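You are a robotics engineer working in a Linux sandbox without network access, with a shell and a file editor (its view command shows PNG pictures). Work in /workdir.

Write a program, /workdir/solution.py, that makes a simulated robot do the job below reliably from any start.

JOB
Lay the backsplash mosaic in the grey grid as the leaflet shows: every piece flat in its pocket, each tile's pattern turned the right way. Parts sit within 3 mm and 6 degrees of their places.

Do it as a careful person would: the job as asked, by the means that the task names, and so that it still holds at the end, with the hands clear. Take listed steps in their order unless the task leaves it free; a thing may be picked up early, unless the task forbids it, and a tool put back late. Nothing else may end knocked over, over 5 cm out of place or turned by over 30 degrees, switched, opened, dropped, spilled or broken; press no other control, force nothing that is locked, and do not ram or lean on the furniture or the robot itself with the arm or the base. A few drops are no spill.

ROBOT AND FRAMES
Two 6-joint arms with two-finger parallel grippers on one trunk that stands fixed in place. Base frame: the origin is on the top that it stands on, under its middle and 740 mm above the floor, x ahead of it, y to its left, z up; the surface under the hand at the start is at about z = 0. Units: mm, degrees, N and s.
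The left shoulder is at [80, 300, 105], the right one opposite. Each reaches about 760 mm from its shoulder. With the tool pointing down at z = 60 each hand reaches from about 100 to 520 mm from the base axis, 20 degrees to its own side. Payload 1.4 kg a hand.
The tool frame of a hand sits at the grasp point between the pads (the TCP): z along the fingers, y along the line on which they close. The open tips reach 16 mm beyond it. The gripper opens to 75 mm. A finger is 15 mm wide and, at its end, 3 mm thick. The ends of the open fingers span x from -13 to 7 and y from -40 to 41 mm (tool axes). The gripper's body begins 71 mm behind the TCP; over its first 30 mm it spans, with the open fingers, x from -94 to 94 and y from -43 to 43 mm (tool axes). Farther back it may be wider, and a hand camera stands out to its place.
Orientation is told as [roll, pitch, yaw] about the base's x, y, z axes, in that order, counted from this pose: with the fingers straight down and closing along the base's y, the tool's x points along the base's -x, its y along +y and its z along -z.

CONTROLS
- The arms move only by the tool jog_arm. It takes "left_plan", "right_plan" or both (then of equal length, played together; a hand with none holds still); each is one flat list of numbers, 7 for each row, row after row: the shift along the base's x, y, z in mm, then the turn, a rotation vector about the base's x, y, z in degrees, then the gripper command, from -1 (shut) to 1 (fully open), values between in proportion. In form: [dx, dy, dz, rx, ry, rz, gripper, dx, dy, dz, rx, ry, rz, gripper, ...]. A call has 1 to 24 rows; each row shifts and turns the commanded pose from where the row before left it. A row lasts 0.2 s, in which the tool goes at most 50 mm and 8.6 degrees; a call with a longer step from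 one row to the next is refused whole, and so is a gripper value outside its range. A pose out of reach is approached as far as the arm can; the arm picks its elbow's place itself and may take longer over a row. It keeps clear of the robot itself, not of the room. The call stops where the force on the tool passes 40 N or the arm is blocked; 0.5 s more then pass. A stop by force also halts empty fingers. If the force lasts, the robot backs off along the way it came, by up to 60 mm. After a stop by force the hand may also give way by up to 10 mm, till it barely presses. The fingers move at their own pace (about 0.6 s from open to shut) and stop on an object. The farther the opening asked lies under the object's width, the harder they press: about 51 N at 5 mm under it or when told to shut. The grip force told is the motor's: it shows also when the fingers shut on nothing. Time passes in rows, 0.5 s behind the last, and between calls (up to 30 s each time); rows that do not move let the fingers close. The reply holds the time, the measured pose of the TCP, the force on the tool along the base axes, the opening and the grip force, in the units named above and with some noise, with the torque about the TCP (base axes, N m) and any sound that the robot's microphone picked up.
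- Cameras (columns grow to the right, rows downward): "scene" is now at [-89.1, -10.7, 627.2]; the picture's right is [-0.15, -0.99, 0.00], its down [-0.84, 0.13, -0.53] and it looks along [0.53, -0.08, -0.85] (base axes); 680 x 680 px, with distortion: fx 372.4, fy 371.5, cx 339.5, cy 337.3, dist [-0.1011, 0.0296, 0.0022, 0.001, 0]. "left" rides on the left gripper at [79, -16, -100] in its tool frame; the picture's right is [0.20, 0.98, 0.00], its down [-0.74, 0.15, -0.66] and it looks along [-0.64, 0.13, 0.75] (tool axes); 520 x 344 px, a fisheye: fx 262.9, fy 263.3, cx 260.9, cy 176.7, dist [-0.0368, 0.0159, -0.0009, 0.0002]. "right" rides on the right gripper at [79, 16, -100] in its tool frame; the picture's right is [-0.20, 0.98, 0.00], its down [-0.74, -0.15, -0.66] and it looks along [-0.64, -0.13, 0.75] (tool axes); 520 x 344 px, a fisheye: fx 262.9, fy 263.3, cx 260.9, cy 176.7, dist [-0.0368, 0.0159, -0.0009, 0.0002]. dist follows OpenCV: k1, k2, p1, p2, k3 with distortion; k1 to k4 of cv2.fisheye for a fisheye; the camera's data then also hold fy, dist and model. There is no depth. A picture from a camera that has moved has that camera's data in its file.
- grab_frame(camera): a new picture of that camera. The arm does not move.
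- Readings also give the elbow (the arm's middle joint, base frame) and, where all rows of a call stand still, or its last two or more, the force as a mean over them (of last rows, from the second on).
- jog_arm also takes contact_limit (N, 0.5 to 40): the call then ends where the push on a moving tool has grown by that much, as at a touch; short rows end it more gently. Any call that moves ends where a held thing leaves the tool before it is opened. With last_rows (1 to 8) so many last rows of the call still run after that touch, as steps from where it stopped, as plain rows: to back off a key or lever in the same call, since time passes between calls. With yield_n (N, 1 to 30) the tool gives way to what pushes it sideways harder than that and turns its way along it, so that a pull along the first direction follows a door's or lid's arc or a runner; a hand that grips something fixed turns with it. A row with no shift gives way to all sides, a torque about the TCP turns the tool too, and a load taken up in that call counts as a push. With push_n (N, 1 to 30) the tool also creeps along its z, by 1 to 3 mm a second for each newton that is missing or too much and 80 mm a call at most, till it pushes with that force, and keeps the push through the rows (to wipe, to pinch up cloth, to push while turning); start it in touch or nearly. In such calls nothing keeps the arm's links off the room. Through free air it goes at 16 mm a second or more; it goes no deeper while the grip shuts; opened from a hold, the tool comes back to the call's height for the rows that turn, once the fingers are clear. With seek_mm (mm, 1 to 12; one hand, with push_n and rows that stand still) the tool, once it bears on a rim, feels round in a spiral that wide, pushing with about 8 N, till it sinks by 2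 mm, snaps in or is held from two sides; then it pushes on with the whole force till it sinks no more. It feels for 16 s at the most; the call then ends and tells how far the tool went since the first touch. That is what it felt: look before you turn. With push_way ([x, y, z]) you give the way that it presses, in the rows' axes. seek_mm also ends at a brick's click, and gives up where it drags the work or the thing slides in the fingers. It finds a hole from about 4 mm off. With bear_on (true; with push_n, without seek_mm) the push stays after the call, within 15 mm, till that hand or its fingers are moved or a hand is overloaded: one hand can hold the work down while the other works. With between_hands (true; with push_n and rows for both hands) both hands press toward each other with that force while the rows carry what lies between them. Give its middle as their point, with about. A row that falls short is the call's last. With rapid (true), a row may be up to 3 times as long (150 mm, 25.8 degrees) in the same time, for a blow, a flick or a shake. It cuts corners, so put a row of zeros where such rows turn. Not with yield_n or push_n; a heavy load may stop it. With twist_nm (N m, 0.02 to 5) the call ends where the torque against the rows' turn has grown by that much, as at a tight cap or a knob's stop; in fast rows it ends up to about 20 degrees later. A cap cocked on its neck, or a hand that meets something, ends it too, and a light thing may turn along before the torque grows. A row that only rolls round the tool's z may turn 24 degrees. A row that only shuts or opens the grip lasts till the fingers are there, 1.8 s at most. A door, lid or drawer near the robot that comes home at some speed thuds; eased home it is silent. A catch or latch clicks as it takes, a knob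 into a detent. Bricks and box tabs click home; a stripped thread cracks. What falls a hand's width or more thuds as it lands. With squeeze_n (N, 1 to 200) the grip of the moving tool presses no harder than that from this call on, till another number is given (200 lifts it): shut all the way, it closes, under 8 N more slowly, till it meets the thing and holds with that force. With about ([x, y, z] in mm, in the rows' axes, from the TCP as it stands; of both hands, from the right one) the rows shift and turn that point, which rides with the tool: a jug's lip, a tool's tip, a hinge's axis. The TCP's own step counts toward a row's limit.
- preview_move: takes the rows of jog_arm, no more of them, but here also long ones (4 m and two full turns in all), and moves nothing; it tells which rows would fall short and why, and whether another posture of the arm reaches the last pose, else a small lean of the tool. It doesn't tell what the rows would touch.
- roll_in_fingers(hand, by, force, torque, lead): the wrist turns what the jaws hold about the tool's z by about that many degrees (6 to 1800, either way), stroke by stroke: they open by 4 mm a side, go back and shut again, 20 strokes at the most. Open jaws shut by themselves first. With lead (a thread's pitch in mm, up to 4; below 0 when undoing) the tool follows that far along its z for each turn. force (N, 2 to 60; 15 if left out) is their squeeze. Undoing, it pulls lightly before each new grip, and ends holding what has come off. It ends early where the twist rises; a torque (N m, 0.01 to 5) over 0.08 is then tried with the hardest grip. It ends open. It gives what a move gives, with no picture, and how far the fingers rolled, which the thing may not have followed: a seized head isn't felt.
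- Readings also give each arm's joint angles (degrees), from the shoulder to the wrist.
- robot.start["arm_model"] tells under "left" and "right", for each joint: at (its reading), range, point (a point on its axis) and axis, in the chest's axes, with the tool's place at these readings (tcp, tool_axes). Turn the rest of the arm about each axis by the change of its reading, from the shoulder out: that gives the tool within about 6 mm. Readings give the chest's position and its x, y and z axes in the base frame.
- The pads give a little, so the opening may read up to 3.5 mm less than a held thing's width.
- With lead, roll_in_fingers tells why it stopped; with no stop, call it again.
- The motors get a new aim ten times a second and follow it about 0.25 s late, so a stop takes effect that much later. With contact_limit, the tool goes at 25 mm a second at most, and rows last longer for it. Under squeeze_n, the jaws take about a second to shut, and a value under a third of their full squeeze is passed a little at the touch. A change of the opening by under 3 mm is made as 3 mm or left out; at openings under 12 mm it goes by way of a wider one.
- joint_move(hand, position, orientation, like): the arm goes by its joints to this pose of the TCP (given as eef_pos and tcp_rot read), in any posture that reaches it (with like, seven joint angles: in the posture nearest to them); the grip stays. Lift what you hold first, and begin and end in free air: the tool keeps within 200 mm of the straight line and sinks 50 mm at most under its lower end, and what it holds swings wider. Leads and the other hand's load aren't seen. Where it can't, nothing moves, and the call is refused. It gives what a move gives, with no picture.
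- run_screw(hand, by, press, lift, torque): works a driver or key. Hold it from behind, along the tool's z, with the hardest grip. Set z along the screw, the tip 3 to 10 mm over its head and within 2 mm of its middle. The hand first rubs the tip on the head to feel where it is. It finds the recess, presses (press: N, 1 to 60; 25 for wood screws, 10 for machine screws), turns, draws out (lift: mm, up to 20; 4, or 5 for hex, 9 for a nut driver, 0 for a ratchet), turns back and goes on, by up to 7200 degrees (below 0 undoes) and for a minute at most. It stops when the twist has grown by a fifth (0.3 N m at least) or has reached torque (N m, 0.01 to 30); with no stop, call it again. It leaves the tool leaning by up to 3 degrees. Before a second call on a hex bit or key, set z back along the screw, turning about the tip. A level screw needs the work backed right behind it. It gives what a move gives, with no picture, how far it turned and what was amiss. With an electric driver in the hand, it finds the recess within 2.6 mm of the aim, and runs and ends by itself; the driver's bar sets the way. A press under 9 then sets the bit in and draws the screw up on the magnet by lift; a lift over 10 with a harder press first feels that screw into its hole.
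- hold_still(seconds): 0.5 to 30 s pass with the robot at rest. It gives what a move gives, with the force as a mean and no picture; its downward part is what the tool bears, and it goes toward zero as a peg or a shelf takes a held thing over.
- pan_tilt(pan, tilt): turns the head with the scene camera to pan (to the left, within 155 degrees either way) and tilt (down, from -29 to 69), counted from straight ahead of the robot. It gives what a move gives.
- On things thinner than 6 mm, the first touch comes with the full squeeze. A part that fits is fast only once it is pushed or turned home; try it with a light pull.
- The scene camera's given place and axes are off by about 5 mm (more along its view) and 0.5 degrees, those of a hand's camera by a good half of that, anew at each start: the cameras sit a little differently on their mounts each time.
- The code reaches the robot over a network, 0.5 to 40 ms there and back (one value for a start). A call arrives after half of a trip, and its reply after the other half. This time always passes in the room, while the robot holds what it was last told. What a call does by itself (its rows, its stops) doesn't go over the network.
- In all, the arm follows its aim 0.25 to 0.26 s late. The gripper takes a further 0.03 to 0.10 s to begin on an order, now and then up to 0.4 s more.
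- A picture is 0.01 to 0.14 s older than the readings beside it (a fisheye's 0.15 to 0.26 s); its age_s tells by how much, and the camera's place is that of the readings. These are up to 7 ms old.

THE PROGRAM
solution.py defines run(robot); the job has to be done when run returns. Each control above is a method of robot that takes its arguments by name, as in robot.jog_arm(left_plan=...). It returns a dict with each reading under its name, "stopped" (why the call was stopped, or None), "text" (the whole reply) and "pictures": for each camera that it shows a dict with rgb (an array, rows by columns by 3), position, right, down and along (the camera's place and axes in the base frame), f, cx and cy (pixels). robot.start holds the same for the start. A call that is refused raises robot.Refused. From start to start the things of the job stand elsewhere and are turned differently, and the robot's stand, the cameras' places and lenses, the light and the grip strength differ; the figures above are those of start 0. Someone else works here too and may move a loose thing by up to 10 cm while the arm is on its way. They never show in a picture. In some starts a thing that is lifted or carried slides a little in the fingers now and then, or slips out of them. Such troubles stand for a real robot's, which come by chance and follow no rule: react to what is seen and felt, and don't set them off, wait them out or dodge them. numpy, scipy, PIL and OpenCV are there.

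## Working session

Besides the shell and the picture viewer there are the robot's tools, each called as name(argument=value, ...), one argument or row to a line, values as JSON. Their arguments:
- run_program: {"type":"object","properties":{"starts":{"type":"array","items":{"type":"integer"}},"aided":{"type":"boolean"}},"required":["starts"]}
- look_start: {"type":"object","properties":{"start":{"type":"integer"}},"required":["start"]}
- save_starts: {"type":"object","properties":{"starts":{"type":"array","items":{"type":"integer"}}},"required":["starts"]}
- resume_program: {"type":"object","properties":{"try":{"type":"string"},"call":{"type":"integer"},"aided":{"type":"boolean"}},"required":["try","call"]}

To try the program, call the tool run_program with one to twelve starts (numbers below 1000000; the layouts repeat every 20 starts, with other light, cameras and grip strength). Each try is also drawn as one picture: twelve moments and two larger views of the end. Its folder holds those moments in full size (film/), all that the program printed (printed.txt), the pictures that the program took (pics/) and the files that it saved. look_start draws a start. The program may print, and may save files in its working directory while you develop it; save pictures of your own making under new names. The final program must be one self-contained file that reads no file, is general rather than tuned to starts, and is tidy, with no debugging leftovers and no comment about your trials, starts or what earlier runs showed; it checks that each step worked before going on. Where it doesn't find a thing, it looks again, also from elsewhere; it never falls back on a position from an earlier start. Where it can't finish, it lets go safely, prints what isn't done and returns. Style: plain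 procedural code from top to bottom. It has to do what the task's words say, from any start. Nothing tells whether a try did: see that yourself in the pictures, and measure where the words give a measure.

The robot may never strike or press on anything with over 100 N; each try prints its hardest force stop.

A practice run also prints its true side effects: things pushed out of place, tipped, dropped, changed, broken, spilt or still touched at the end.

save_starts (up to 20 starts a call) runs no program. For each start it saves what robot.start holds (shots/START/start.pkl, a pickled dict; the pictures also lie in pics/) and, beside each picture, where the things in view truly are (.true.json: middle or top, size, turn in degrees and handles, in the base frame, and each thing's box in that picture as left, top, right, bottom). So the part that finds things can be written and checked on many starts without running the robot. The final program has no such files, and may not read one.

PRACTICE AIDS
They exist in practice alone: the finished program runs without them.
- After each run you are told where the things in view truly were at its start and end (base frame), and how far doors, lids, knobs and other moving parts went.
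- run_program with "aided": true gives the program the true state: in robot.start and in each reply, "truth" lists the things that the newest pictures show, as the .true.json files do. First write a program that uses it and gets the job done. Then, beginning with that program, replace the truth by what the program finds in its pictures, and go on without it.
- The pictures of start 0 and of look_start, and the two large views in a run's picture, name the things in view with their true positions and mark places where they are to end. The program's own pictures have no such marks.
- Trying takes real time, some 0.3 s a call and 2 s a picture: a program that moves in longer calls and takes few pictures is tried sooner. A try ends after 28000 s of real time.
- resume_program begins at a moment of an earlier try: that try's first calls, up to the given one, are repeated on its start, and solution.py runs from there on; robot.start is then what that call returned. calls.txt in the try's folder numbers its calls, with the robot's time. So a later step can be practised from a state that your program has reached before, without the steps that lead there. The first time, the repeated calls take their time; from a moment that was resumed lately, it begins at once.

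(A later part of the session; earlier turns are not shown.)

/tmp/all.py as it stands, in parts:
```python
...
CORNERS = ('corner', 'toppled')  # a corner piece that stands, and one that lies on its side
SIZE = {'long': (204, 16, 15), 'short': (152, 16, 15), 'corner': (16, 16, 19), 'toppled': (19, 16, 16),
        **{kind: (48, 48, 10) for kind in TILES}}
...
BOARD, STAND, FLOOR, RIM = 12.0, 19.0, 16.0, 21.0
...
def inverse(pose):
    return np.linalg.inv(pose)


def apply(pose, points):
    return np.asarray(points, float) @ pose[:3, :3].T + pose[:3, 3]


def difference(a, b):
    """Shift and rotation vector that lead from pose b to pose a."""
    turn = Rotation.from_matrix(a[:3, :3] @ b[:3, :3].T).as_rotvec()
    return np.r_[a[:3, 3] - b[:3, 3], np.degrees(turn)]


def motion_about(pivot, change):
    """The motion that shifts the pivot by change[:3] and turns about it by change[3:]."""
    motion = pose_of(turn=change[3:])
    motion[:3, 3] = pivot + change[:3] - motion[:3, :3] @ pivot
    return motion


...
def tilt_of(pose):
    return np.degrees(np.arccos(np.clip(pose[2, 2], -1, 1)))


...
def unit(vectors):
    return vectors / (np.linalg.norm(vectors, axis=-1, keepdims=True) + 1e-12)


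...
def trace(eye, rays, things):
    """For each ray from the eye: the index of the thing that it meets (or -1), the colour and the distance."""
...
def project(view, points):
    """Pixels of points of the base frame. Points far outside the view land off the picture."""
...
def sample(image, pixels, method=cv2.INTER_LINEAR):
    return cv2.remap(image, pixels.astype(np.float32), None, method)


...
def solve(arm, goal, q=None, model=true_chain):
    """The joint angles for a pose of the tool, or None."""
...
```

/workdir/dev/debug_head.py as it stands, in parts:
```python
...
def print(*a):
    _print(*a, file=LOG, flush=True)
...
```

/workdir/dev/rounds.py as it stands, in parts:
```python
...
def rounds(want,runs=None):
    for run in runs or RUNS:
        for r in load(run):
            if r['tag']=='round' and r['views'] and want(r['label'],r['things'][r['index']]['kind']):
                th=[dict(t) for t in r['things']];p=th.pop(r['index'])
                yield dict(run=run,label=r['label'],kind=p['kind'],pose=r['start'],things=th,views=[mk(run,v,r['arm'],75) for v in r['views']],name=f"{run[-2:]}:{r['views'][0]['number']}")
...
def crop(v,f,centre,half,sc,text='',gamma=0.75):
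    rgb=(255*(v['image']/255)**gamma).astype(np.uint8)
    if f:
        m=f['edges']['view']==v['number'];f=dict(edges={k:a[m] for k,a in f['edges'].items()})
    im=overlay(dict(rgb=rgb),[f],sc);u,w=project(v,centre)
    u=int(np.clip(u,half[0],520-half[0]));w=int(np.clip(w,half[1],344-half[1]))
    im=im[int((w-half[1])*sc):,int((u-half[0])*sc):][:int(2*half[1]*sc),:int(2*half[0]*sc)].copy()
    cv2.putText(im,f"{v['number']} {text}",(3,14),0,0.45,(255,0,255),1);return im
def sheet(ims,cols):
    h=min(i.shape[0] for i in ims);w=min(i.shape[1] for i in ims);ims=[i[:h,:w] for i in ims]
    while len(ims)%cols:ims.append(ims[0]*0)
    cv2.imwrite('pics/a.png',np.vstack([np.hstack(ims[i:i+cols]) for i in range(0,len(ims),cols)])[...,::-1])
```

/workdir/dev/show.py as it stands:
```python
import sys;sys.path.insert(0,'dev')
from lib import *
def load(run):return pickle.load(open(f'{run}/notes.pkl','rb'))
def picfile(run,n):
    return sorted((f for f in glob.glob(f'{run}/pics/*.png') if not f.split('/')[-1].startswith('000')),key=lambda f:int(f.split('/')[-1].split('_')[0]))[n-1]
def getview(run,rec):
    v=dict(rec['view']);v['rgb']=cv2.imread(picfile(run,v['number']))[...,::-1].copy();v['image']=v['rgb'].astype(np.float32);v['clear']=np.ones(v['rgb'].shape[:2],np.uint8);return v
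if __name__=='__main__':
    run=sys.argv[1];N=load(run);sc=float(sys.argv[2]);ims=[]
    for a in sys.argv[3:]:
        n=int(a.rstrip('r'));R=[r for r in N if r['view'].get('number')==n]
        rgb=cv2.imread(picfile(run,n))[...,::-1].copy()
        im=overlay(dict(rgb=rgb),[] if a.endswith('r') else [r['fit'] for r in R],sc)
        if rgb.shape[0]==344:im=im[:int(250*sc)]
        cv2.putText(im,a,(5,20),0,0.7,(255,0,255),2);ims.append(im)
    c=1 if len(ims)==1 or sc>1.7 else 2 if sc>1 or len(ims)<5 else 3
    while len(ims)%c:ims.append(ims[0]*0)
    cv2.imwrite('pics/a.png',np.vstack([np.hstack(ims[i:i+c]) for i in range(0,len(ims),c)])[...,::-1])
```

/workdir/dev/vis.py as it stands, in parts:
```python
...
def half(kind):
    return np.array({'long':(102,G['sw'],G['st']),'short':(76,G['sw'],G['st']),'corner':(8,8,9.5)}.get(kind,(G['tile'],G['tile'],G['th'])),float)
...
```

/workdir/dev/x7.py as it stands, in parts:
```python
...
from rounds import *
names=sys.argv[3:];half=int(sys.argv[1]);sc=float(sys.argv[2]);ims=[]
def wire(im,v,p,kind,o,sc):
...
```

View /workdir/runs/014_start26/film.png

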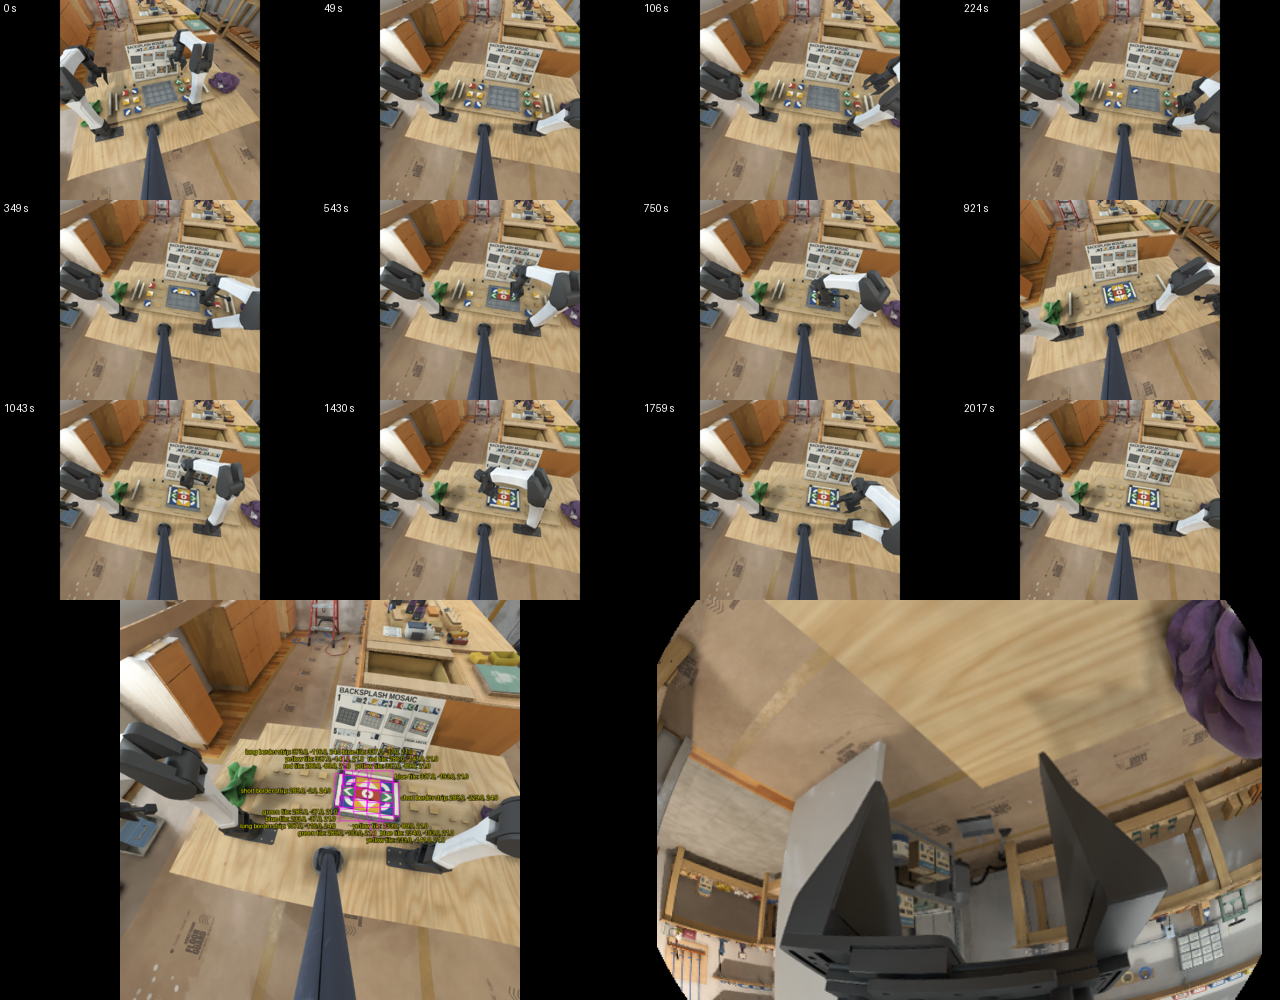

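```bash
cd /workdir; cat > dev/y3.py <<'E'
import sys;sys.path.insert(0,'dev')
from rounds import *
from x7 import wire
E
sed -i 's/^names=sys.argv\[3:\];half=int(sys.argv\[1\]);sc=float(sys.argv\[2\]);ims=\[\]$//; s/^if __name__==.__main__.:$/if __name__=="__main__":\n  names=sys.argv[3:];half=int(sys.argv[1]);sc=float(sys.argv[2]);ims=[]/' dev/x7.py
cat >> dev/y3.py <<'E'
run=sys.argv[1];a,b=int(sys.argv[2]),int(sys.argv[3]);half=40;sc=3.6;ims=[]
for k,c in enumerate(rounds(lambda l,k:True,[run])):
    if not a<=k<b: continue
    row=[crop(v,None,c['pose'][:3,3]-(0,0,8),(half,half),sc,c['name'],0.6) for v in c['views'][:5]]
    ims+=row+[row[0]*0]*(5-len(row))
sheet(ims,5)
E
python3 dev/y3.py runs/014_start29 3 8
```

```text
(no output)
```

View /workdir/pics/a.png

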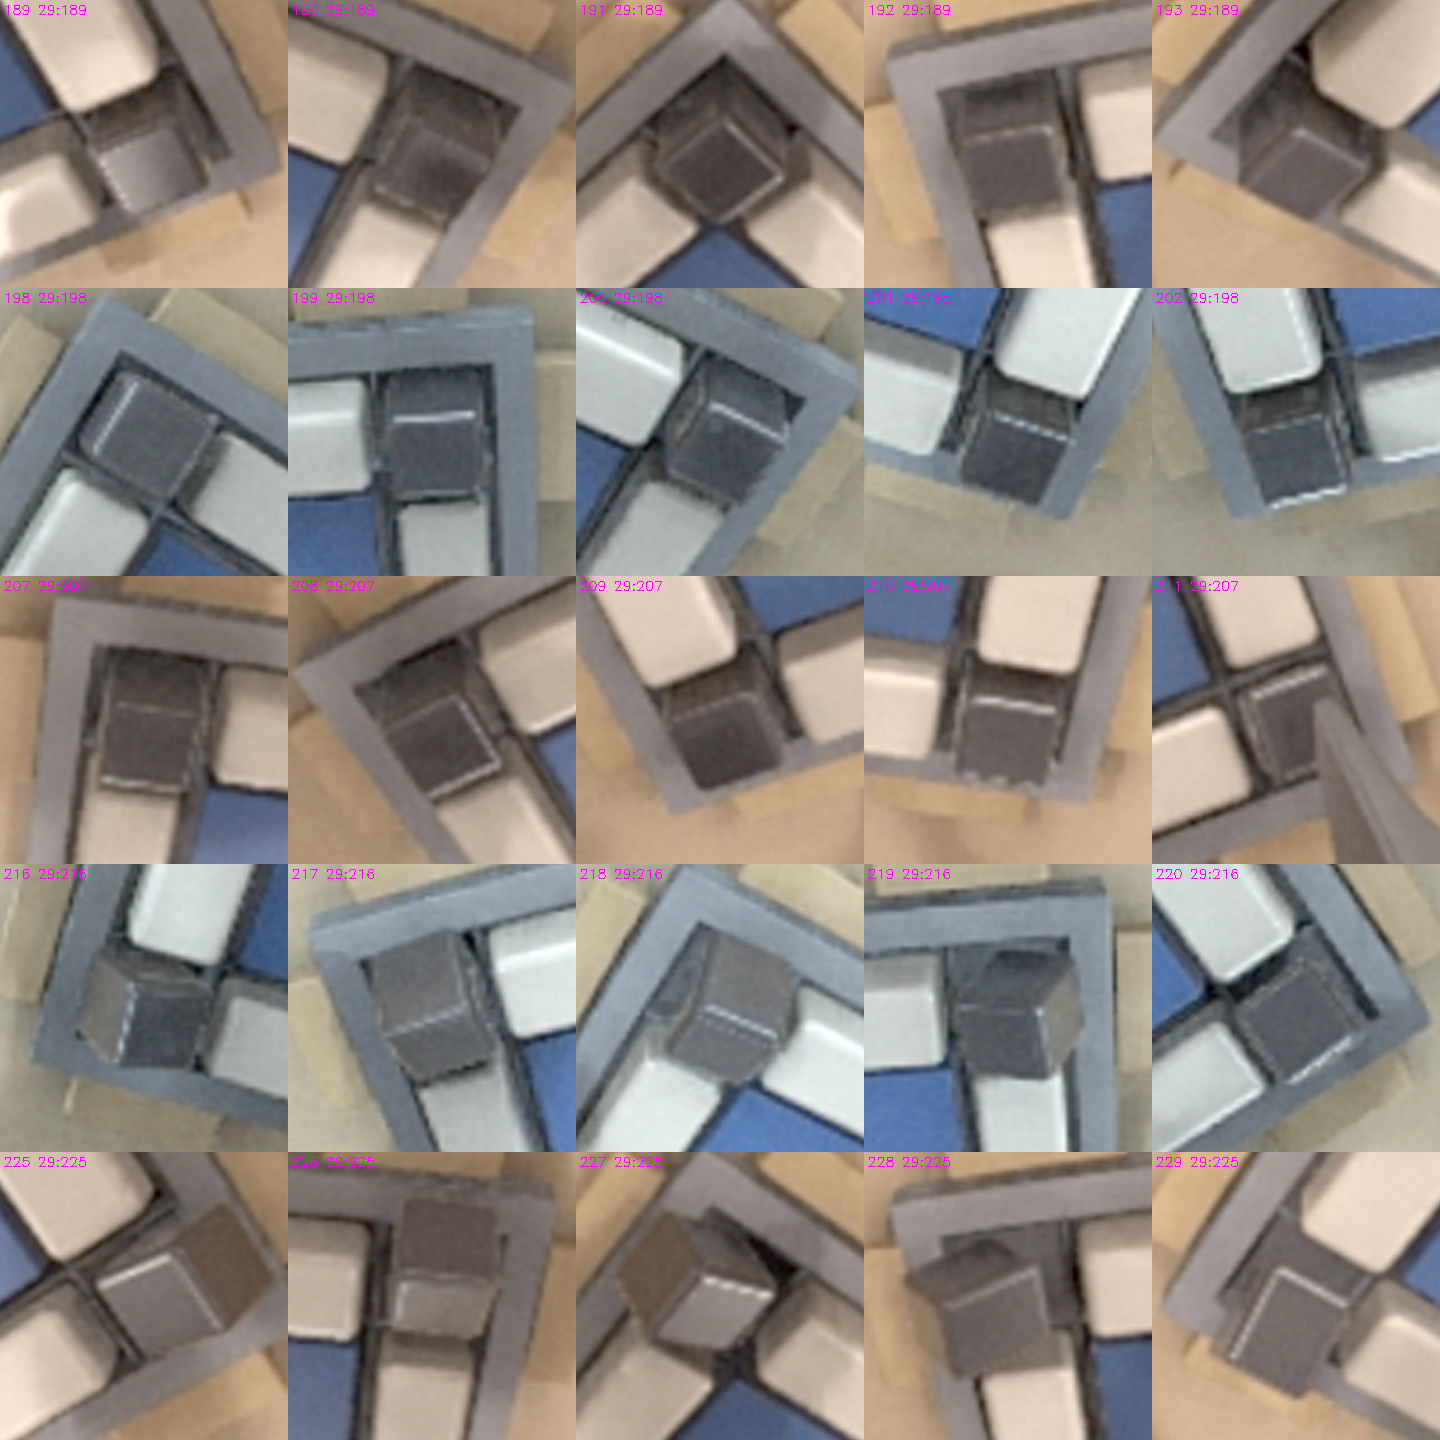

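```bash
cd /workdir; cat > dev/cube.py <<'E'
import sys;sys.path.insert(0,'dev')
from rounds import *
from x7 import wire
from scipy.special import expit
P=dict(step=0.5,half=19,shrink=0.5,band=0.5,ridge=3.0,grad=1.0,flat=0.15,inset=0.7,robust=0.15)
def patch_of(view,things,centre,blur):
    step=max(P['step'],blur*0.8);n=int(P['half']/step)
    eye=view['pose'][:3,3];along=unit(centre-eye);right=unit(np.cross(view['pose'][:3,1],along));down=np.cross(along,right)
    i,j=np.mgrid[-n:n+1,-n:n+1]*step
    points=centre+j[...,None]*right+i[...,None]*down
    pixels=project(view,points);scale=view['f']/np.linalg.norm(centre-eye)
    extra=np.sqrt(max(blur**2*scale**2-0.8**2,0.09))
    image=sample(cv2.GaussianBlur(view['image'],None,extra),pixels)
    clear=sample(view['clear'],pixels,cv2.INTER_NEAREST).astype(np.float32)
    rays=unit(points-eye).reshape(-1,3)
    who,colour,far=trace(eye,rays,things)
    low=(who==0)&(eye[2]+far*rays[:,2]<RIM-0.5)
    code=who*1000+colour.sum(1).round()+0.5*low
    u,c=np.unique(code,return_counts=True)
    back=np.stack([cv2.GaussianBlur((code==k).reshape(i.shape).astype(np.float32),None,blur/step) for k in u],-1)
    return dict(eye=eye,rays=rays.astype(np.float32),far=far.astype(np.float32),back=back.reshape(len(rays),-1),image=tone(image).reshape(-1,3),clear=clear.ravel(),shape=i.shape,blur=blur,step=step,rgb=image)
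def tone(c):
    return (np.log(c+30)@np.array([[0.33,0.33,0.33],[0.6,-0.6,0],[0.3,0.3,-0.6]]).T).astype(np.float32)
def parts(patch,kind,pose):
    size=np.array(SIZE[kind],np.float32)/2;r=1.5;half=size-r
    o=(apply(inverse(pose),patch['eye'])+(0,0,size[2])).astype(np.float32);d=pose[:3,:3].T.astype(np.float32)@patch['rays'].T
    s=np.where(o>0,1,-1).astype(np.float32);o=o*s;d=d*s[:,None]
    b,c=[1,2,0],[2,0,1]
    norm=np.sqrt(d[b]**2+d[c]**2)+1e-6;nb,nc=d[c]/norm,-d[b]/norm
    mid=nb*o[b,None]+nc*o[c,None]
    extent=np.abs(nb)*half[b,None]+np.abs(nc)*half[c,None]+r-P['shrink']
    crease=mid-nb*(size[b,None]-0.44)-nc*(size[c,None]-0.44)
    k=1.7/patch['blur']
    side=expit(-k*crease)   # 1: on face b, 0: on face c
    faces=side[c]*(1-side[b])
    depth=((size[:,None]-o[:,None])/np.minimum(d,-1e-3)).max(0)
    shows=expit(1.5*(patch['far']-depth+1))
    inner=expit(k*(extent-np.abs(mid)))
    body=inner.prod(0)*shows
    faces=faces/(faces.sum(0)+1e-3)*body
    w=np.hypot(P['band'],patch['blur'])
    bands=[np.exp(-0.5*(crease/w)**2)*(faces[b]+faces[c])]
    for sg in(-1,1):bands.append(np.exp(-0.5*((extent-P['inset']-sg*mid)/w)**2)*inner[b]*inner[c]*shows)
    return body,faces,np.vstack(bands)
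def residual(patch,kind,pose,grad,full=False):
    body,faces,bands=parts(patch,kind,pose)
    nb=patch['back'].shape[1]
    A=np.c_[patch['back']*(1-body)[:,None],faces.T,bands.T,patch['image']-DARK]
    def feat(A):
        if not grad:return A*patch['clear'][:,None]
        G=A.reshape(*patch['shape'],-1);C=patch['clear'].reshape(*patch['shape'],1)
        return np.vstack([((G[2:]-G[:-2])*C[2:]*C[:-2]).reshape(-1,G.shape[2]),((G[:,2:]-G[:,:-2])*C[:,2:]*C[:,:-2]).reshape(-1,G.shape[2]),P['flat']*A*patch['clear'][:,None]])
    F=feat(A)*patch['step'];X,Y=F[:,:-3],F[:,-3:]
    ridge=np.r_[[0.01]*nb,[P['ridge']*0.1]*3,[P['ridge']*0.1]*9]*(0.3 if grad else 1)
    co=np.linalg.solve(X.T@X+np.diag(ridge),X.T@Y).astype(np.float32)
    R=Y-X@co
    if full:return A[:,:-3]@co+DARK
    e=np.sqrt((R*R).sum(1))/patch['step']
    R=R/((1+(e/P['robust'])**2)**0.25)[:,None]
    return np.r_[R.ravel(),(np.sqrt(ridge)[:,None]*co).ravel().astype(np.float32)]
DARK=tone(np.array([60.,60,60]))
def solve_cube(patches,kind,pose,grad,its,sig=(6,6,6,20,20,20)):
    pivot=apply(pose,(0,0,-6));x=np.zeros(6);h=np.array([.15,.15,.15,.8,.8,.8]);W=np.diag(0.05/np.square(sig))
    res=lambda x:np.concatenate([residual(p,kind,motion_about(pivot,x)@pose,grad) for p in patches])
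    r=res(x);cost=r@r
    for _ in range(its):
        J=np.stack([(res(x+h[k]*np.eye(6)[k])-r)/h[k] for k in range(6)])
        st=-np.linalg.solve(J@J.T+W,J@r+W@x);best=None
        for g in(2.5,1,0.3):
            r2=res(x+g*st);c2=r2@r2+(x+g*st)@W@(x+g*st)
            if c2<cost:best=(c2,x+g*st,r2);break
        if not best:break
        done=cost-best[0]<2e-4*cost;cost,x,r=best
        if done:break
    return motion_about(pivot,x)@pose,cost
def untone(t):
    return np.clip(np.exp(t@np.linalg.inv(np.array([[0.33,0.33,0.33],[0.6,-0.6,0],[0.3,0.3,-0.6]]).T))-30,0,255)
def show_patch(p,kind,pose,grad,sc=3):
    m=untone(residual(p,kind,pose,grad,True)).reshape(*p['shape'],3)
    im=np.hstack([p['rgb']*(0.5+0.5*p['clear'].reshape(*p['shape'],1)),m]);im=(255*(np.clip(im,0,255)/255)**0.6).astype(np.uint8)
    return cv2.resize(im,(480,240),interpolation=cv2.INTER_CUBIC)
if __name__=='__main__':
    ims=[]
    for k,c in enumerate(rounds(lambda l,k:True,['runs/014_start29'])):
        if not 3<=k<8:continue
        V=[v for v in c['views'] if v['located']][:3];p=c['pose'];t=time.time()
        for blur,grad in((1.2,0),(0.5,1)):
            pa=[patch_of(v,c['things'],c['pose'][:3,3]-(0,0,7),blur) for v in V]
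            p,cost=solve_cube(pa,'corner',p,grad,12);print(c['name'],blur,difference(p,c['pose']),round(cost,2),round(time.time()-t,1))
        ims+=[show_patch(q,'corner',p,1) for q in pa]
    sheet(ims,3)
E
OMP_NUM_THREADS=1 python3 dev/cube.py
```

```text
29:189 1.2 [ 1.66  2.53  2.55 -6.26  1.26 -1.63] 24.71 0.1
29:189 0.5 [1.57 2.75 2.65 1.77 1.72 0.2 ] 53.16 0.8
29:198 1.2 [ 0.7   0.46  1.07 -3.46  2.25  1.26] 14.31 0.1
29:198 0.5 [ 0.94  0.34  0.36 -1.2   2.94  0.63] 55.9 0.4
29:207 1.2 [ 0.02  0.7  -0.36 -0.93  8.84  4.16] 23.26 0.1
29:207 0.5 [0.07 0.7  0.28 4.37 8.09 3.62] 48.26 0.6
29:216 1.2 [-0.25 -1.28  7.11 29.7  -2.44  1.76] 22.22 0.2
29:216 0.5 [ 0.64 -1.35  7.24 31.81 -0.72  4.76] 54.6 0.6
29:225 1.2 [ -0.28  -2.96   3.44 -25.4   -3.1   -1.73] 21.64 0.2
29:225 0.5 [ -0.32  -3.     3.4  -25.19  -3.79  -1.22] 49.71 0.4
```

View /workdir/pics/a.png

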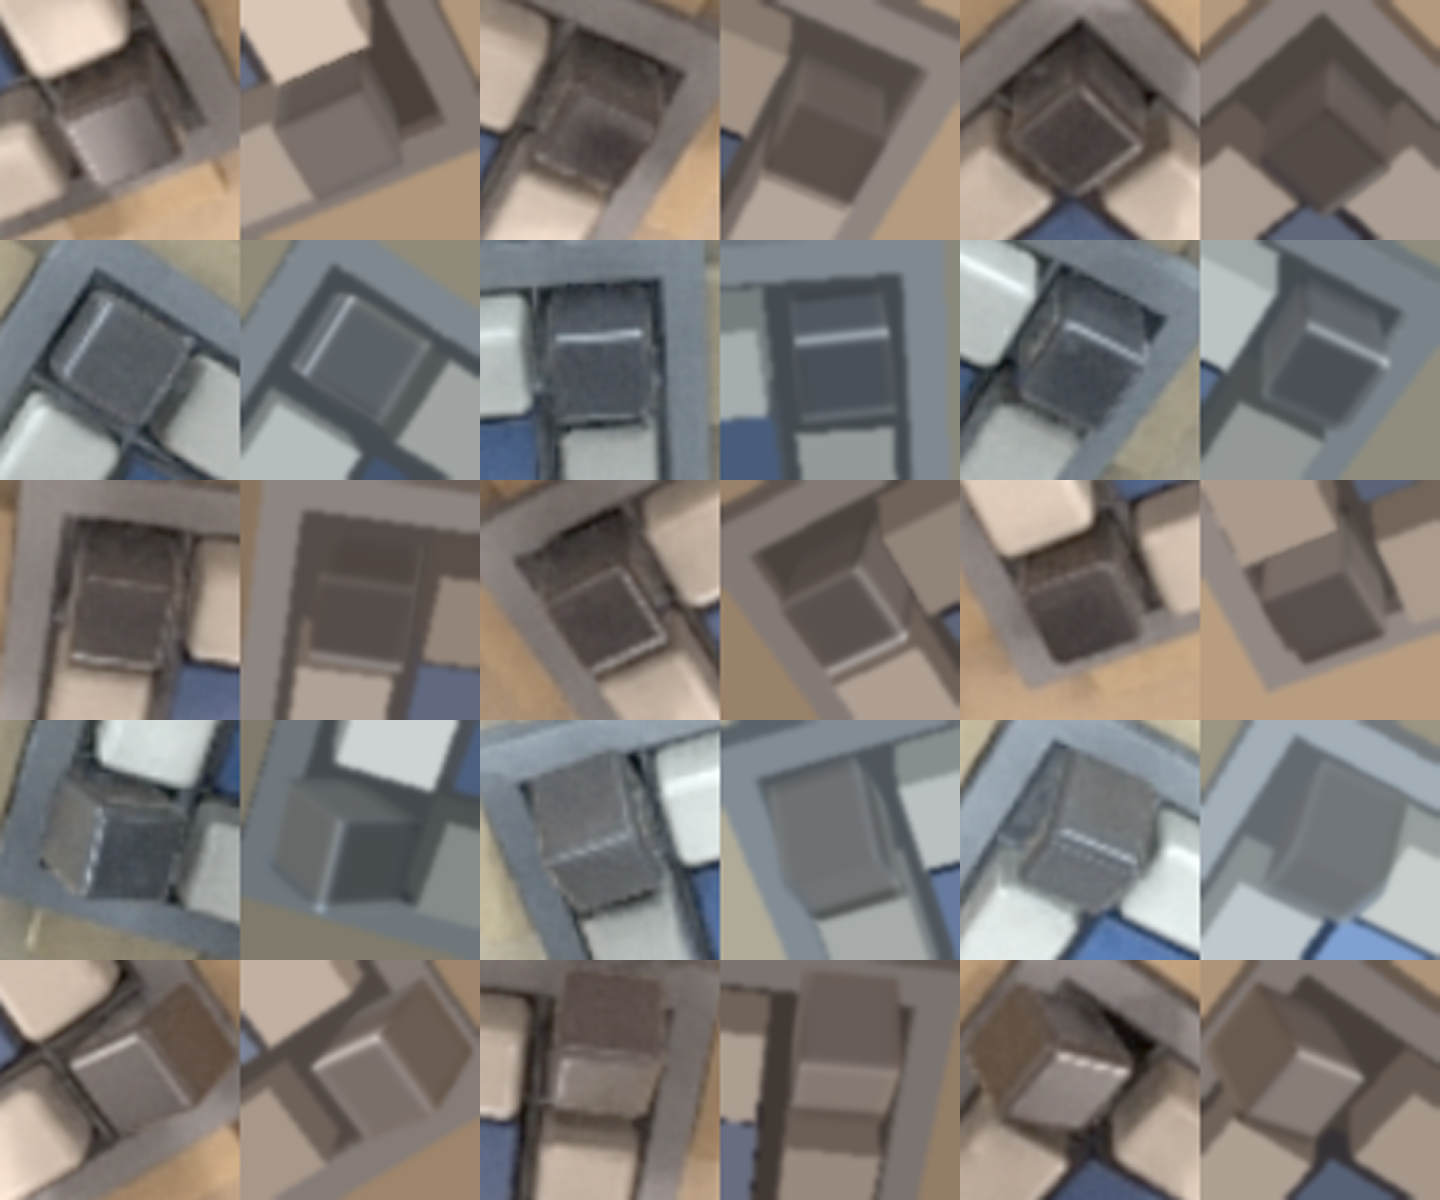

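```bash
cd /workdir; cat > dev/y4.py <<'E'
import sys;sys.path.insert(0,'dev')
from cube import *
D=[]
for c in rounds(lambda l,k:k in CORNERS,sorted(glob.glob('runs/014_*')+glob.glob('runs/012_*'))):
    for v in c['views']:
        v.pop('truth',None);v.pop('image')
    c['name']=c['run'][6:8]+'/'+c['name'];D.append(c)
pickle.dump(D,open('keep/cubes.pkl','wb'))
print([(c['name'],c['label'],sum(v['located'] for v in c['views'])) for c in D if c['run'][7]=='2'],len(D))
E
python3 dev/y4.py; ls -la keep
cat > dev/y5.py <<'E'
import sys;sys.path.insert(0,'dev')
from cube import *
D=pickle.load(open('keep/cubes.pkl','rb'));part=int(sys.argv[1]);out={}
for c in D[part::2]:
    if c['label']!='placed':continue
    V=[dict(v,image=v['rgb'].astype(np.float32)) for v in c['views'] if v['located']]
    if len(V)<2:continue
    p0=c['pose'];centre=p0[:3,3]-(0,0,7)
    A=[patch_of(v,c['things'],centre,1.2) for v in V];B=[patch_of(v,c['things'],centre,0.5) for v in V];fits=[]
    for ch in [np.zeros(6)]+[np.array(x) for x in((0,-3,3,25,0,0),(0,3,3,-25,0,0),(3,0,3,0,25,0),(-3,0,3,0,-25,0))]:
        p=motion_about(p0[:3,3],ch)@p0
        if ch.any():p,_=solve_cube(A,'corner',p,0,8)
        fits.append(solve_cube(B,'corner',p,1,10))
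    p,cost=min(fits,key=lambda f:f[1]);out[c['name']]=p
    print(c['name'],len(V),difference(p,p0),round(tilt_of(p),1),np.array([f[1]-cost for f in fits]).round(1),round(cost/len(V),1),flush=True)
pickle.dump(out,open(f'keep/fit{part}.pkl','wb'))
E
export OMP_NUM_THREADS=1 OPENBLAS_NUM_THREADS=1; (python3 dev/y5.py 0 > /tmp/o0 & python3 dev/y5.py 1 > /tmp/o1; wait); sort /tmp/o0 /tmp/o1 | sed 's/  */ /g'
```

```text
[('12/21:172', 'loose', 4), ('12/21:179', 'loose', 1), ('12/21:185', 'loose', 3), ('12/21:195', 'placed', 6), ('12/21:205', 'placed', 6), ('12/21:212', 'loose', 2), ('12/21:221', 'placed', 5), ('12/25:186', 'loose', 5), ('12/25:193', 'loose', 2), ('12/25:203', 'placed', 6), ('12/25:210', 'loose', 3), ('12/25:217', 'loose', 5), ('12/25:231', 'placed', 6), ('12/25:241', 'placed', 6), ('12/25:251', 'placed', 7), ('12/40:230', 'loose', 4), ('12/40:237', 'loose', 3), ('12/40:252', 'placed', 6), ('12/40:259', 'loose', 2), ('12/40:265', 'loose', 5), ('12/43:179', 'loose', 3), ('12/43:186', 'loose', 3), ('12/43:197', 'placed', 6), ('12/43:204', 'loose', 2), ('12/43:210', 'loose', 6), ('12/43:224', 'placed', 6), ('12/43:235', 'placed', 5), ('12/43:244', 'placed', 3)] 92
total 600900
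drwxr-xr-x  2 agent agent      4096 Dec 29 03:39 .
drwxr-xr-x 13 agent agent      4096 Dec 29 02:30 ..
-rw-r--r--  1 agent agent  36700160 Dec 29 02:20 012_start21.tar.aa
-rw-r--r--  1 agent agent  29685760 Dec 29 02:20 012_start21.tar.ab
-rw-r--r--  1 agent agent  36700160 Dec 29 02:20 012_start25.tar.aa
-rw-r--r--  1 agent agent  32174080 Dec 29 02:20 012_start25.tar.ab
-rw-r--r--  1 agent agent  36700160 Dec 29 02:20 012_start40.tar.aa
-rw-r--r--  1 agent agent  36700160 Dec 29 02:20 012_start40.tar.ab
-rw-r--r--  1 agent agent   4659200 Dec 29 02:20 012_start40.tar.ac
-rw-r--r--  1 agent agent  36700160 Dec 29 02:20 012_start43.tar.aa
-rw-r--r--  1 agent agent  36700160 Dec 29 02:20 012_start43.tar.ab
-rw-r--r--  1 agent agent   1853440 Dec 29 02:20 012_start43.tar.ac
-rw-r--r--  1 agent agent 326701668 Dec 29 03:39 cubes.pkl
12/21:195 6 [ 0.69 -0.25 -0.62 1.16 2.6 0.14] 2.8 [0. 4.6 1.9 2.7 2. ] 12.2
12/21:205 6 [ 0.63 0.17 -0.16 -2.33 2.18 -1.35] 3.2 [0.7 2.6 0.2 8.3 0. ] 11.1
12/21:221 5 [ 0.04 -7.56 1.65 44.39 -5.18 4.22] 44.7 [ 6.3 0. 2.9 11.5 6.2] 16.8
12/25:203 6 [ 4.73 -1.15 2.01 1.31 43.4 -0.71] 43.4 [0.5 3.8 5.1 0. 1.4] 13.9
12/25:231 6 [-0.71 -0.54 3.01 24.01 -0.96 2.18] 24.0 [0.5 0. 1.2 0.7 0.3] 11.9
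12/25:241 6 [ 0.43 -6.35 1.16 33.22 3.35 2. ] 33.4 [9.2 0. 2.4 3.5 6.9] 14.0
12/25:251 7 [0.77 0.11 1.07 4.05 0.53 0.38] 4.1 [0. 1.3 4.8 3.3 0. ] 13.2
12/40:252 6 [1.12 0.02 0.21 5.56 2.62 1.58] 6.1 [ 0. 9.1 3.5 10.6 0.2] 15.6
12/43:197 6 [ 6.22 -3.05 1.53 -5.33 49.95 -1.4 ] 50.2 [6.3 1.9 3.9 0. 9.1] 19.2
12/43:224 6 [-0.05 0.81 2.16 3.33 -8.19 1.53] 8.8 [0.8 5.2 6.2 5. 0. ] 15.8
12/43:235 5 [0.57 0.56 1.28 3.26 0.6 1.41] 3.3 [0. 2.6 0.1 6.1 0.3] 13.8
12/43:244 3 [ 0.98 0.35 1.45 1.24 9.07 -0.4 ] 9.2 [0. 0.4 0.7 1.7 1.1] 10.3
14/26:178 5 [-0.23 0.01 0.35 -0.01 1.56 -0.89] 1.6 [0.6 1.4 0. 1.3 1.7] 10.1
14/26:188 5 [ 0.06 -0.05 0.2 3.43 -1.26 1.34] 3.7 [0. 0.5 4.6 2.7 2.8] 17.0
14/26:198 5 [0.27 0.3 0.44 0.58 1.85 1.11] 1.9 [0. 4. 2.3 3. 2.4] 12.1
14/26:208 4 [ 0.59 -0.08 0.11 2.26 2.39 0.09] 3.3 [0. 1.5 0.5 0.6 0.9] 16.8
14/26:216 5 [ 3.06 -0.18 0.97 2.61 15.13 -3.84] 15.4 [0. 2.8 1.3 2.5 6.4] 15.8
14/26:227 5 [-0.13 -0.82 1.9 5.09 -0.09 1.59] 5.1 [0. 1.8 5.2 4.3 2.2] 16.0
14/26:242 5 [ 0.19 -0.36 0.83 2.59 1.3 0.96] 2.9 [0. 6.4 3. 4.9 4.3] 15.9
14/26:251 4 [ 0.21 1.92 3.11 -16.75 0.05 1.44] 16.7 [2.9 7.4 0. 4. 0.4] 15.3
14/26:256 5 [ 2.8 0.33 1.65 1.66 15.7 -4.21] 15.8 [0. 0.8 2.5 0.6 4.6] 16.1
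14/26:262 5 [-0.87 -0.91 1.76 6.45 -7.84 -1.3 ] 10.1 [1.1 2.7 5.3 2.2 0. ] 16.3
14/26:271 5 [ 0.58 0.21 1.65 -0.64 0.7 1.13] 0.9 [0. 6.2 5.8 6. 1.5] 16.6
14/26:277 3 [ -0.33 1.88 3.51 -12.43 0.48 2.89] 12.4 [ 6. 11.3 0. 2.5 5.5] 17.7
14/26:284 5 [-1.1 0.91 1.7 -3.32 2.28 -0.95] 4.0 [2.1 2.5 0. 6.4 3.6] 16.7
14/26:290 5 [ 0.08 -1.31 2.91 4.09 1.98 0.93] 4.5 [1.2 3.1 5.6 0.7 0. ] 15.1
14/26:299 5 [ 1. 0.06 0.89 -2.31 1.93 0.01] 3.0 [0. 3.5 3.6 6.4 1.7] 17.6
14/26:305 4 [ 0.35 2. 2.87 -18.57 4.59 2.29] 19.1 [ 1.6 10. 0. 5.4 5. ] 15.6
14/26:313 4 [-0.07 0.04 0.23 -0.57 1.14 -1.13] 1.3 [0.1 5.6 0. 7.3 1.5] 16.9
14/26:318 5 [-0.03 -1.66 3.16 4.7 -0.32 -0.87] 4.7 [1.6 4.9 7.8 6. 0. ] 15.4
14/29:154 5 [ 0.61 0.09 0.41 0.43 6.13 -0.32] 6.1 [0. 4.3 0.4 0. 1.1] 17.6
14/29:164 4 [ 0.53 0.96 1.67 -4.09 -1.73 -1.37] 4.4 [0.8 5.1 5.3 4.7 0. ] 16.1
14/29:173 5 [-0.15 0.33 1.15 1.01 -0.64 1.19] 1.2 [ 0.1 6.3 2.5 10.2 0. ] 19.1
14/29:189 5 [0.72 0.21 0.68 1.24 1.72 0.38] 2.1 [0. 6.5 7.5 9.3 5.5] 15.9
14/29:198 5 [ 1.09 -0.02 -0.77 1.45 2.46 1.06] 2.9 [0. 8.3 1.4 5.1 1.3] 18.1
14/29:207 5 [ 0.24 0.83 -0.04 5. 5.58 1.26] 7.5 [0.6 0. 2.6 1.4 1.9] 15.7
14/29:216 5 [ 0.74 -2.49 3.2 25.55 2.14 4.8 ] 25.6 [4.9 0. 9.6 5.3 0. ] 18.3
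14/29:225 5 [ -0.36 -2.18 2.93 -23.31 -3.58 0.66] 23.6 [11.1 10.7 0. 11.6 6.2] 17.0
14/29:234 4 [ 0.67 0.53 0.69 4.11 -5.93 1.56] 7.2 [0. 2.3 2.2 8.4 2.2] 17.0
14/29:243 5 [ 0.79 1.05 1.68 -5.56 -0.26 -0.06] 5.6 [1.2 7.2 0. 4.5 2.1] 16.7
14/29:249 5 [ 4.99 0.72 -1.24 -2.12 -2.45 2.9 ] 3.2 [5.4 3.1 0. 3. 0.7] 20.9
14/29:255 5 [0.38 0.18 0.22 1.58 5.86 2.84] 6.1 [0. 0.5 2.3 2.6 1.9] 20.7
14/29:264 5 [0.68 0.06 0.29 6.81 3.44 1.04] 7.6 [0. 1.5 1.5 7.4 1.5] 18.4
14/29:273 5 [0.51 0.61 0.65 1.95 2.25 1.66] 3.0 [0. 0.9 1.3 4.4 1.2] 15.5
14/29:279 5 [10.25 0.58 -0.49 20.59 58.53 21.51] 61.6 [5.6 1.9 1.4 0. 2.5] 19.9
14/29:285 5 [ 0.04 -2.41 2.17 -17.93 -1.43 2.87] 18.0 [11. 7.7 0. 5.5 3.3] 18.2
14/29:296 4 [ 3.17 0.18 2.06 7.12 5.06 -0.86] 8.7 [0.3 5.6 0. 2.2 7. ] 17.4
14/29:305 4 [ -2.13 1.19 4.61 1.37 -17.92 -0.34] 18.0 [4.1 3.7 3.7 4.1 0. ] 15.3
14/31:178 5 [ 0.51 0.56 2.06 -4.52 3.76 0.42] 5.9 [1.3 8.3 0. 1.1 2. ] 14.6
14/31:188 5 [0.7 0.06 0.72 2.06 3. 0.52] 3.6 [0. 7.5 5.8 4.4 0.7] 16.9
14/31:201 5 [ 0.33 -0.15 0.46 2.02 1.47 2.02] 2.5 [0. 0. 0.5 2.1 0.5] 18.6
14/31:214 3 [1.36 0.23 0.94 3.27 6.63 0.79] 7.4 [0. 0.6 5.6 5.3 1.9] 15.9
14/31:222 5 [0.34 0.53 0.56 2.13 2.76 0.23] 3.5 [0. 5.5 0.2 3.7 1.8] 15.2
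14/31:235 5 [ 0.23 0.15 0.38 1.09 1.47 -0.04] 1.8 [0. 1. 6.6 5.4 2.8] 17.0
14/31:248 5 [ 0.9 1.09 2.41 -7.8 6.28 3. ] 10.0 [0. 9.2 2.6 5.9 4.7] 20.0
14/31:261 2 [ 3.32 0.67 -0.32 -0.72 -9.61 -3.72] 9.6 [1.6 1.3 1.7 0.5 0. ] 17.2
14/31:267 5 [ -2.74 0.3 4.04 -0.21 -17.18 2.08] 17.2 [5. 6.3 5.6 1.7 0. ] 19.1
14/31:276 5 [ -0.94 3.13 3.8 -16.88 -3.62 6.47] 17.3 [ 4.3 10.8 0.6 8.5 0. ] 14.0
14/31:285 5 [ -0.38 1.69 3.44 -11.53 1.66 1.49] 11.6 [ 5.1 13.3 0.1 0. 0.4] 17.1
14/31:294 2 [ 0.62 1.26 -2.05 4.94 -1.22 -1.35] 5.1 [0. 0.4 0.5 0.4 0.2] 20.9
14/31:297 4 [ -1.74 0.06 2.26 3.78 -16.15 2.1 ] 16.6 [6.3 6.8 4.9 2.3 0. ] 18.9
14/31:305 5 [ 0.17 0.46 1.14 -0.08 -0.21 -1.21] 0.2 [0.5 7.7 0. 7.5 0.2] 14.0
14/31:314 5 [ 0.82 -1.74 0.65 4.93 4.5 2.34] 6.7 [ 0. 8. 11.2 5.3 5.7] 19.6
14/31:323 2 [ 3. 0.91 0.24 -7.9 -12.76 -2.23] 15.0 [1. 2.9 1.3 0.4 0. ] 17.4
14/31:326 5 [ -2.92 0.63 3.54 -1.26 -20.25 1.12] 20.3 [5. 6.5 0.8 2.9 0. ] 20.6
14/31:335 5 [ 0.15 0.23 -0.1 1.08 0.14 1.31] 1.1 [0. 0.6 0.5 6.8 0.7] 13.6
14/32:156 5 [ 0.11 -0.15 0.19 0.56 1.21 1.2 ] 1.3 [0. 3.8 1.1 0.8 0.3] 11.6
14/32:166 5 [ 0.51 0.34 0.94 1.06 1.87 -0.02] 2.2 [0. 0.3 5.8 2.5 0.1] 11.7
14/32:216 5 [0.83 0.16 0.22 1.21 1.98 0.18] 2.3 [0. 4.8 3.6 1.6 0.1] 11.7
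14/32:225 5 [ 0.1 -1.08 1.62 -10.87 4.08 4.07] 11.6 [ 8.3 6.7 10.8 0. 5.2] 11.1
14/32:234 4 [-0.05 -1.26 1.69 12.8 0.23 3.39] 12.8 [0. 4.9 3.6 5.1 0.9] 11.3
14/32:242 5 [ -0.3 -1.24 2.22 -22.16 -1.1 2.51] 22.2 [5.6 5.6 0. 1.4 1.8] 10.9
14/32:248 5 [-0.15 -1.48 1.81 13.9 -6.23 2.57] 15.2 [0.3 1.1 3.6 5.9 0. ] 11.3
14/32:257 5 [ 0.73 0.16 0.87 -21.54 -1.93 4.04] 21.6 [3.7 6.7 0. 5.4 2.4] 11.1
14/32:263 5 [ 0.46 -1.29 1.56 10.58 3.25 2.32] 11.1 [0. 1.9 3.7 3.5 0.7] 11.7
14/32:273 5 [ 0.07 0.21 4. 2.19 -4.67 -3.05] 5.2 [0.6 1.2 1.6 1.8 0. ] 12.6
```

```bash
cd /workdir; rm keep/012*; cat > dev/y6.py <<'E'
import sys;sys.path.insert(0,'dev')
from cube import *
D=[c for c in pickle.load(open('keep/cubes.pkl','rb')) if c['label']=='placed']
def top(v,pose,z=0,n=14,s=0.2):
    i,j=np.mgrid[n:-n:-s,n:-n:-s];P=apply(pose,np.stack([i,j,0*i+z],-1));U=project(v,P)
    im=sample(v['rgb'].astype(np.float32),U,cv2.INTER_CUBIC);im=(255*np.clip(im/170,0,1)**0.7)
    return im
ims=[]
for c in D:
    if any(c['name'].endswith(a) for a in sys.argv[1:]):
        V=[v for v in c['views'] if v['located']][:5];T=[top(v,c['pose']) for v in V]
        row=T+[T[0]*0]*(5-len(T))+[np.mean(T,0)]
        for r in row:
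            r=r.astype(np.uint8).copy()
            for a in(30,110):
                for b in(30,110):cv2.drawMarker(r,(a,b),(255,0,0),cv2.MARKER_CROSS,7)
            cv2.putText(r,c['name'][3:],(2,10),0,0.35,(255,0,255));ims.append(r)
sheet(ims,12)
E
python3 dev/y6.py 26:178 26:188 26:198 26:208 26:216 26:227 26:242 26:251 26:262 26:271 26:284 26:290 26:299 26:313 26:318 29:154 29:164 29:173 29:189 29:198
```

```text
(no output)
```

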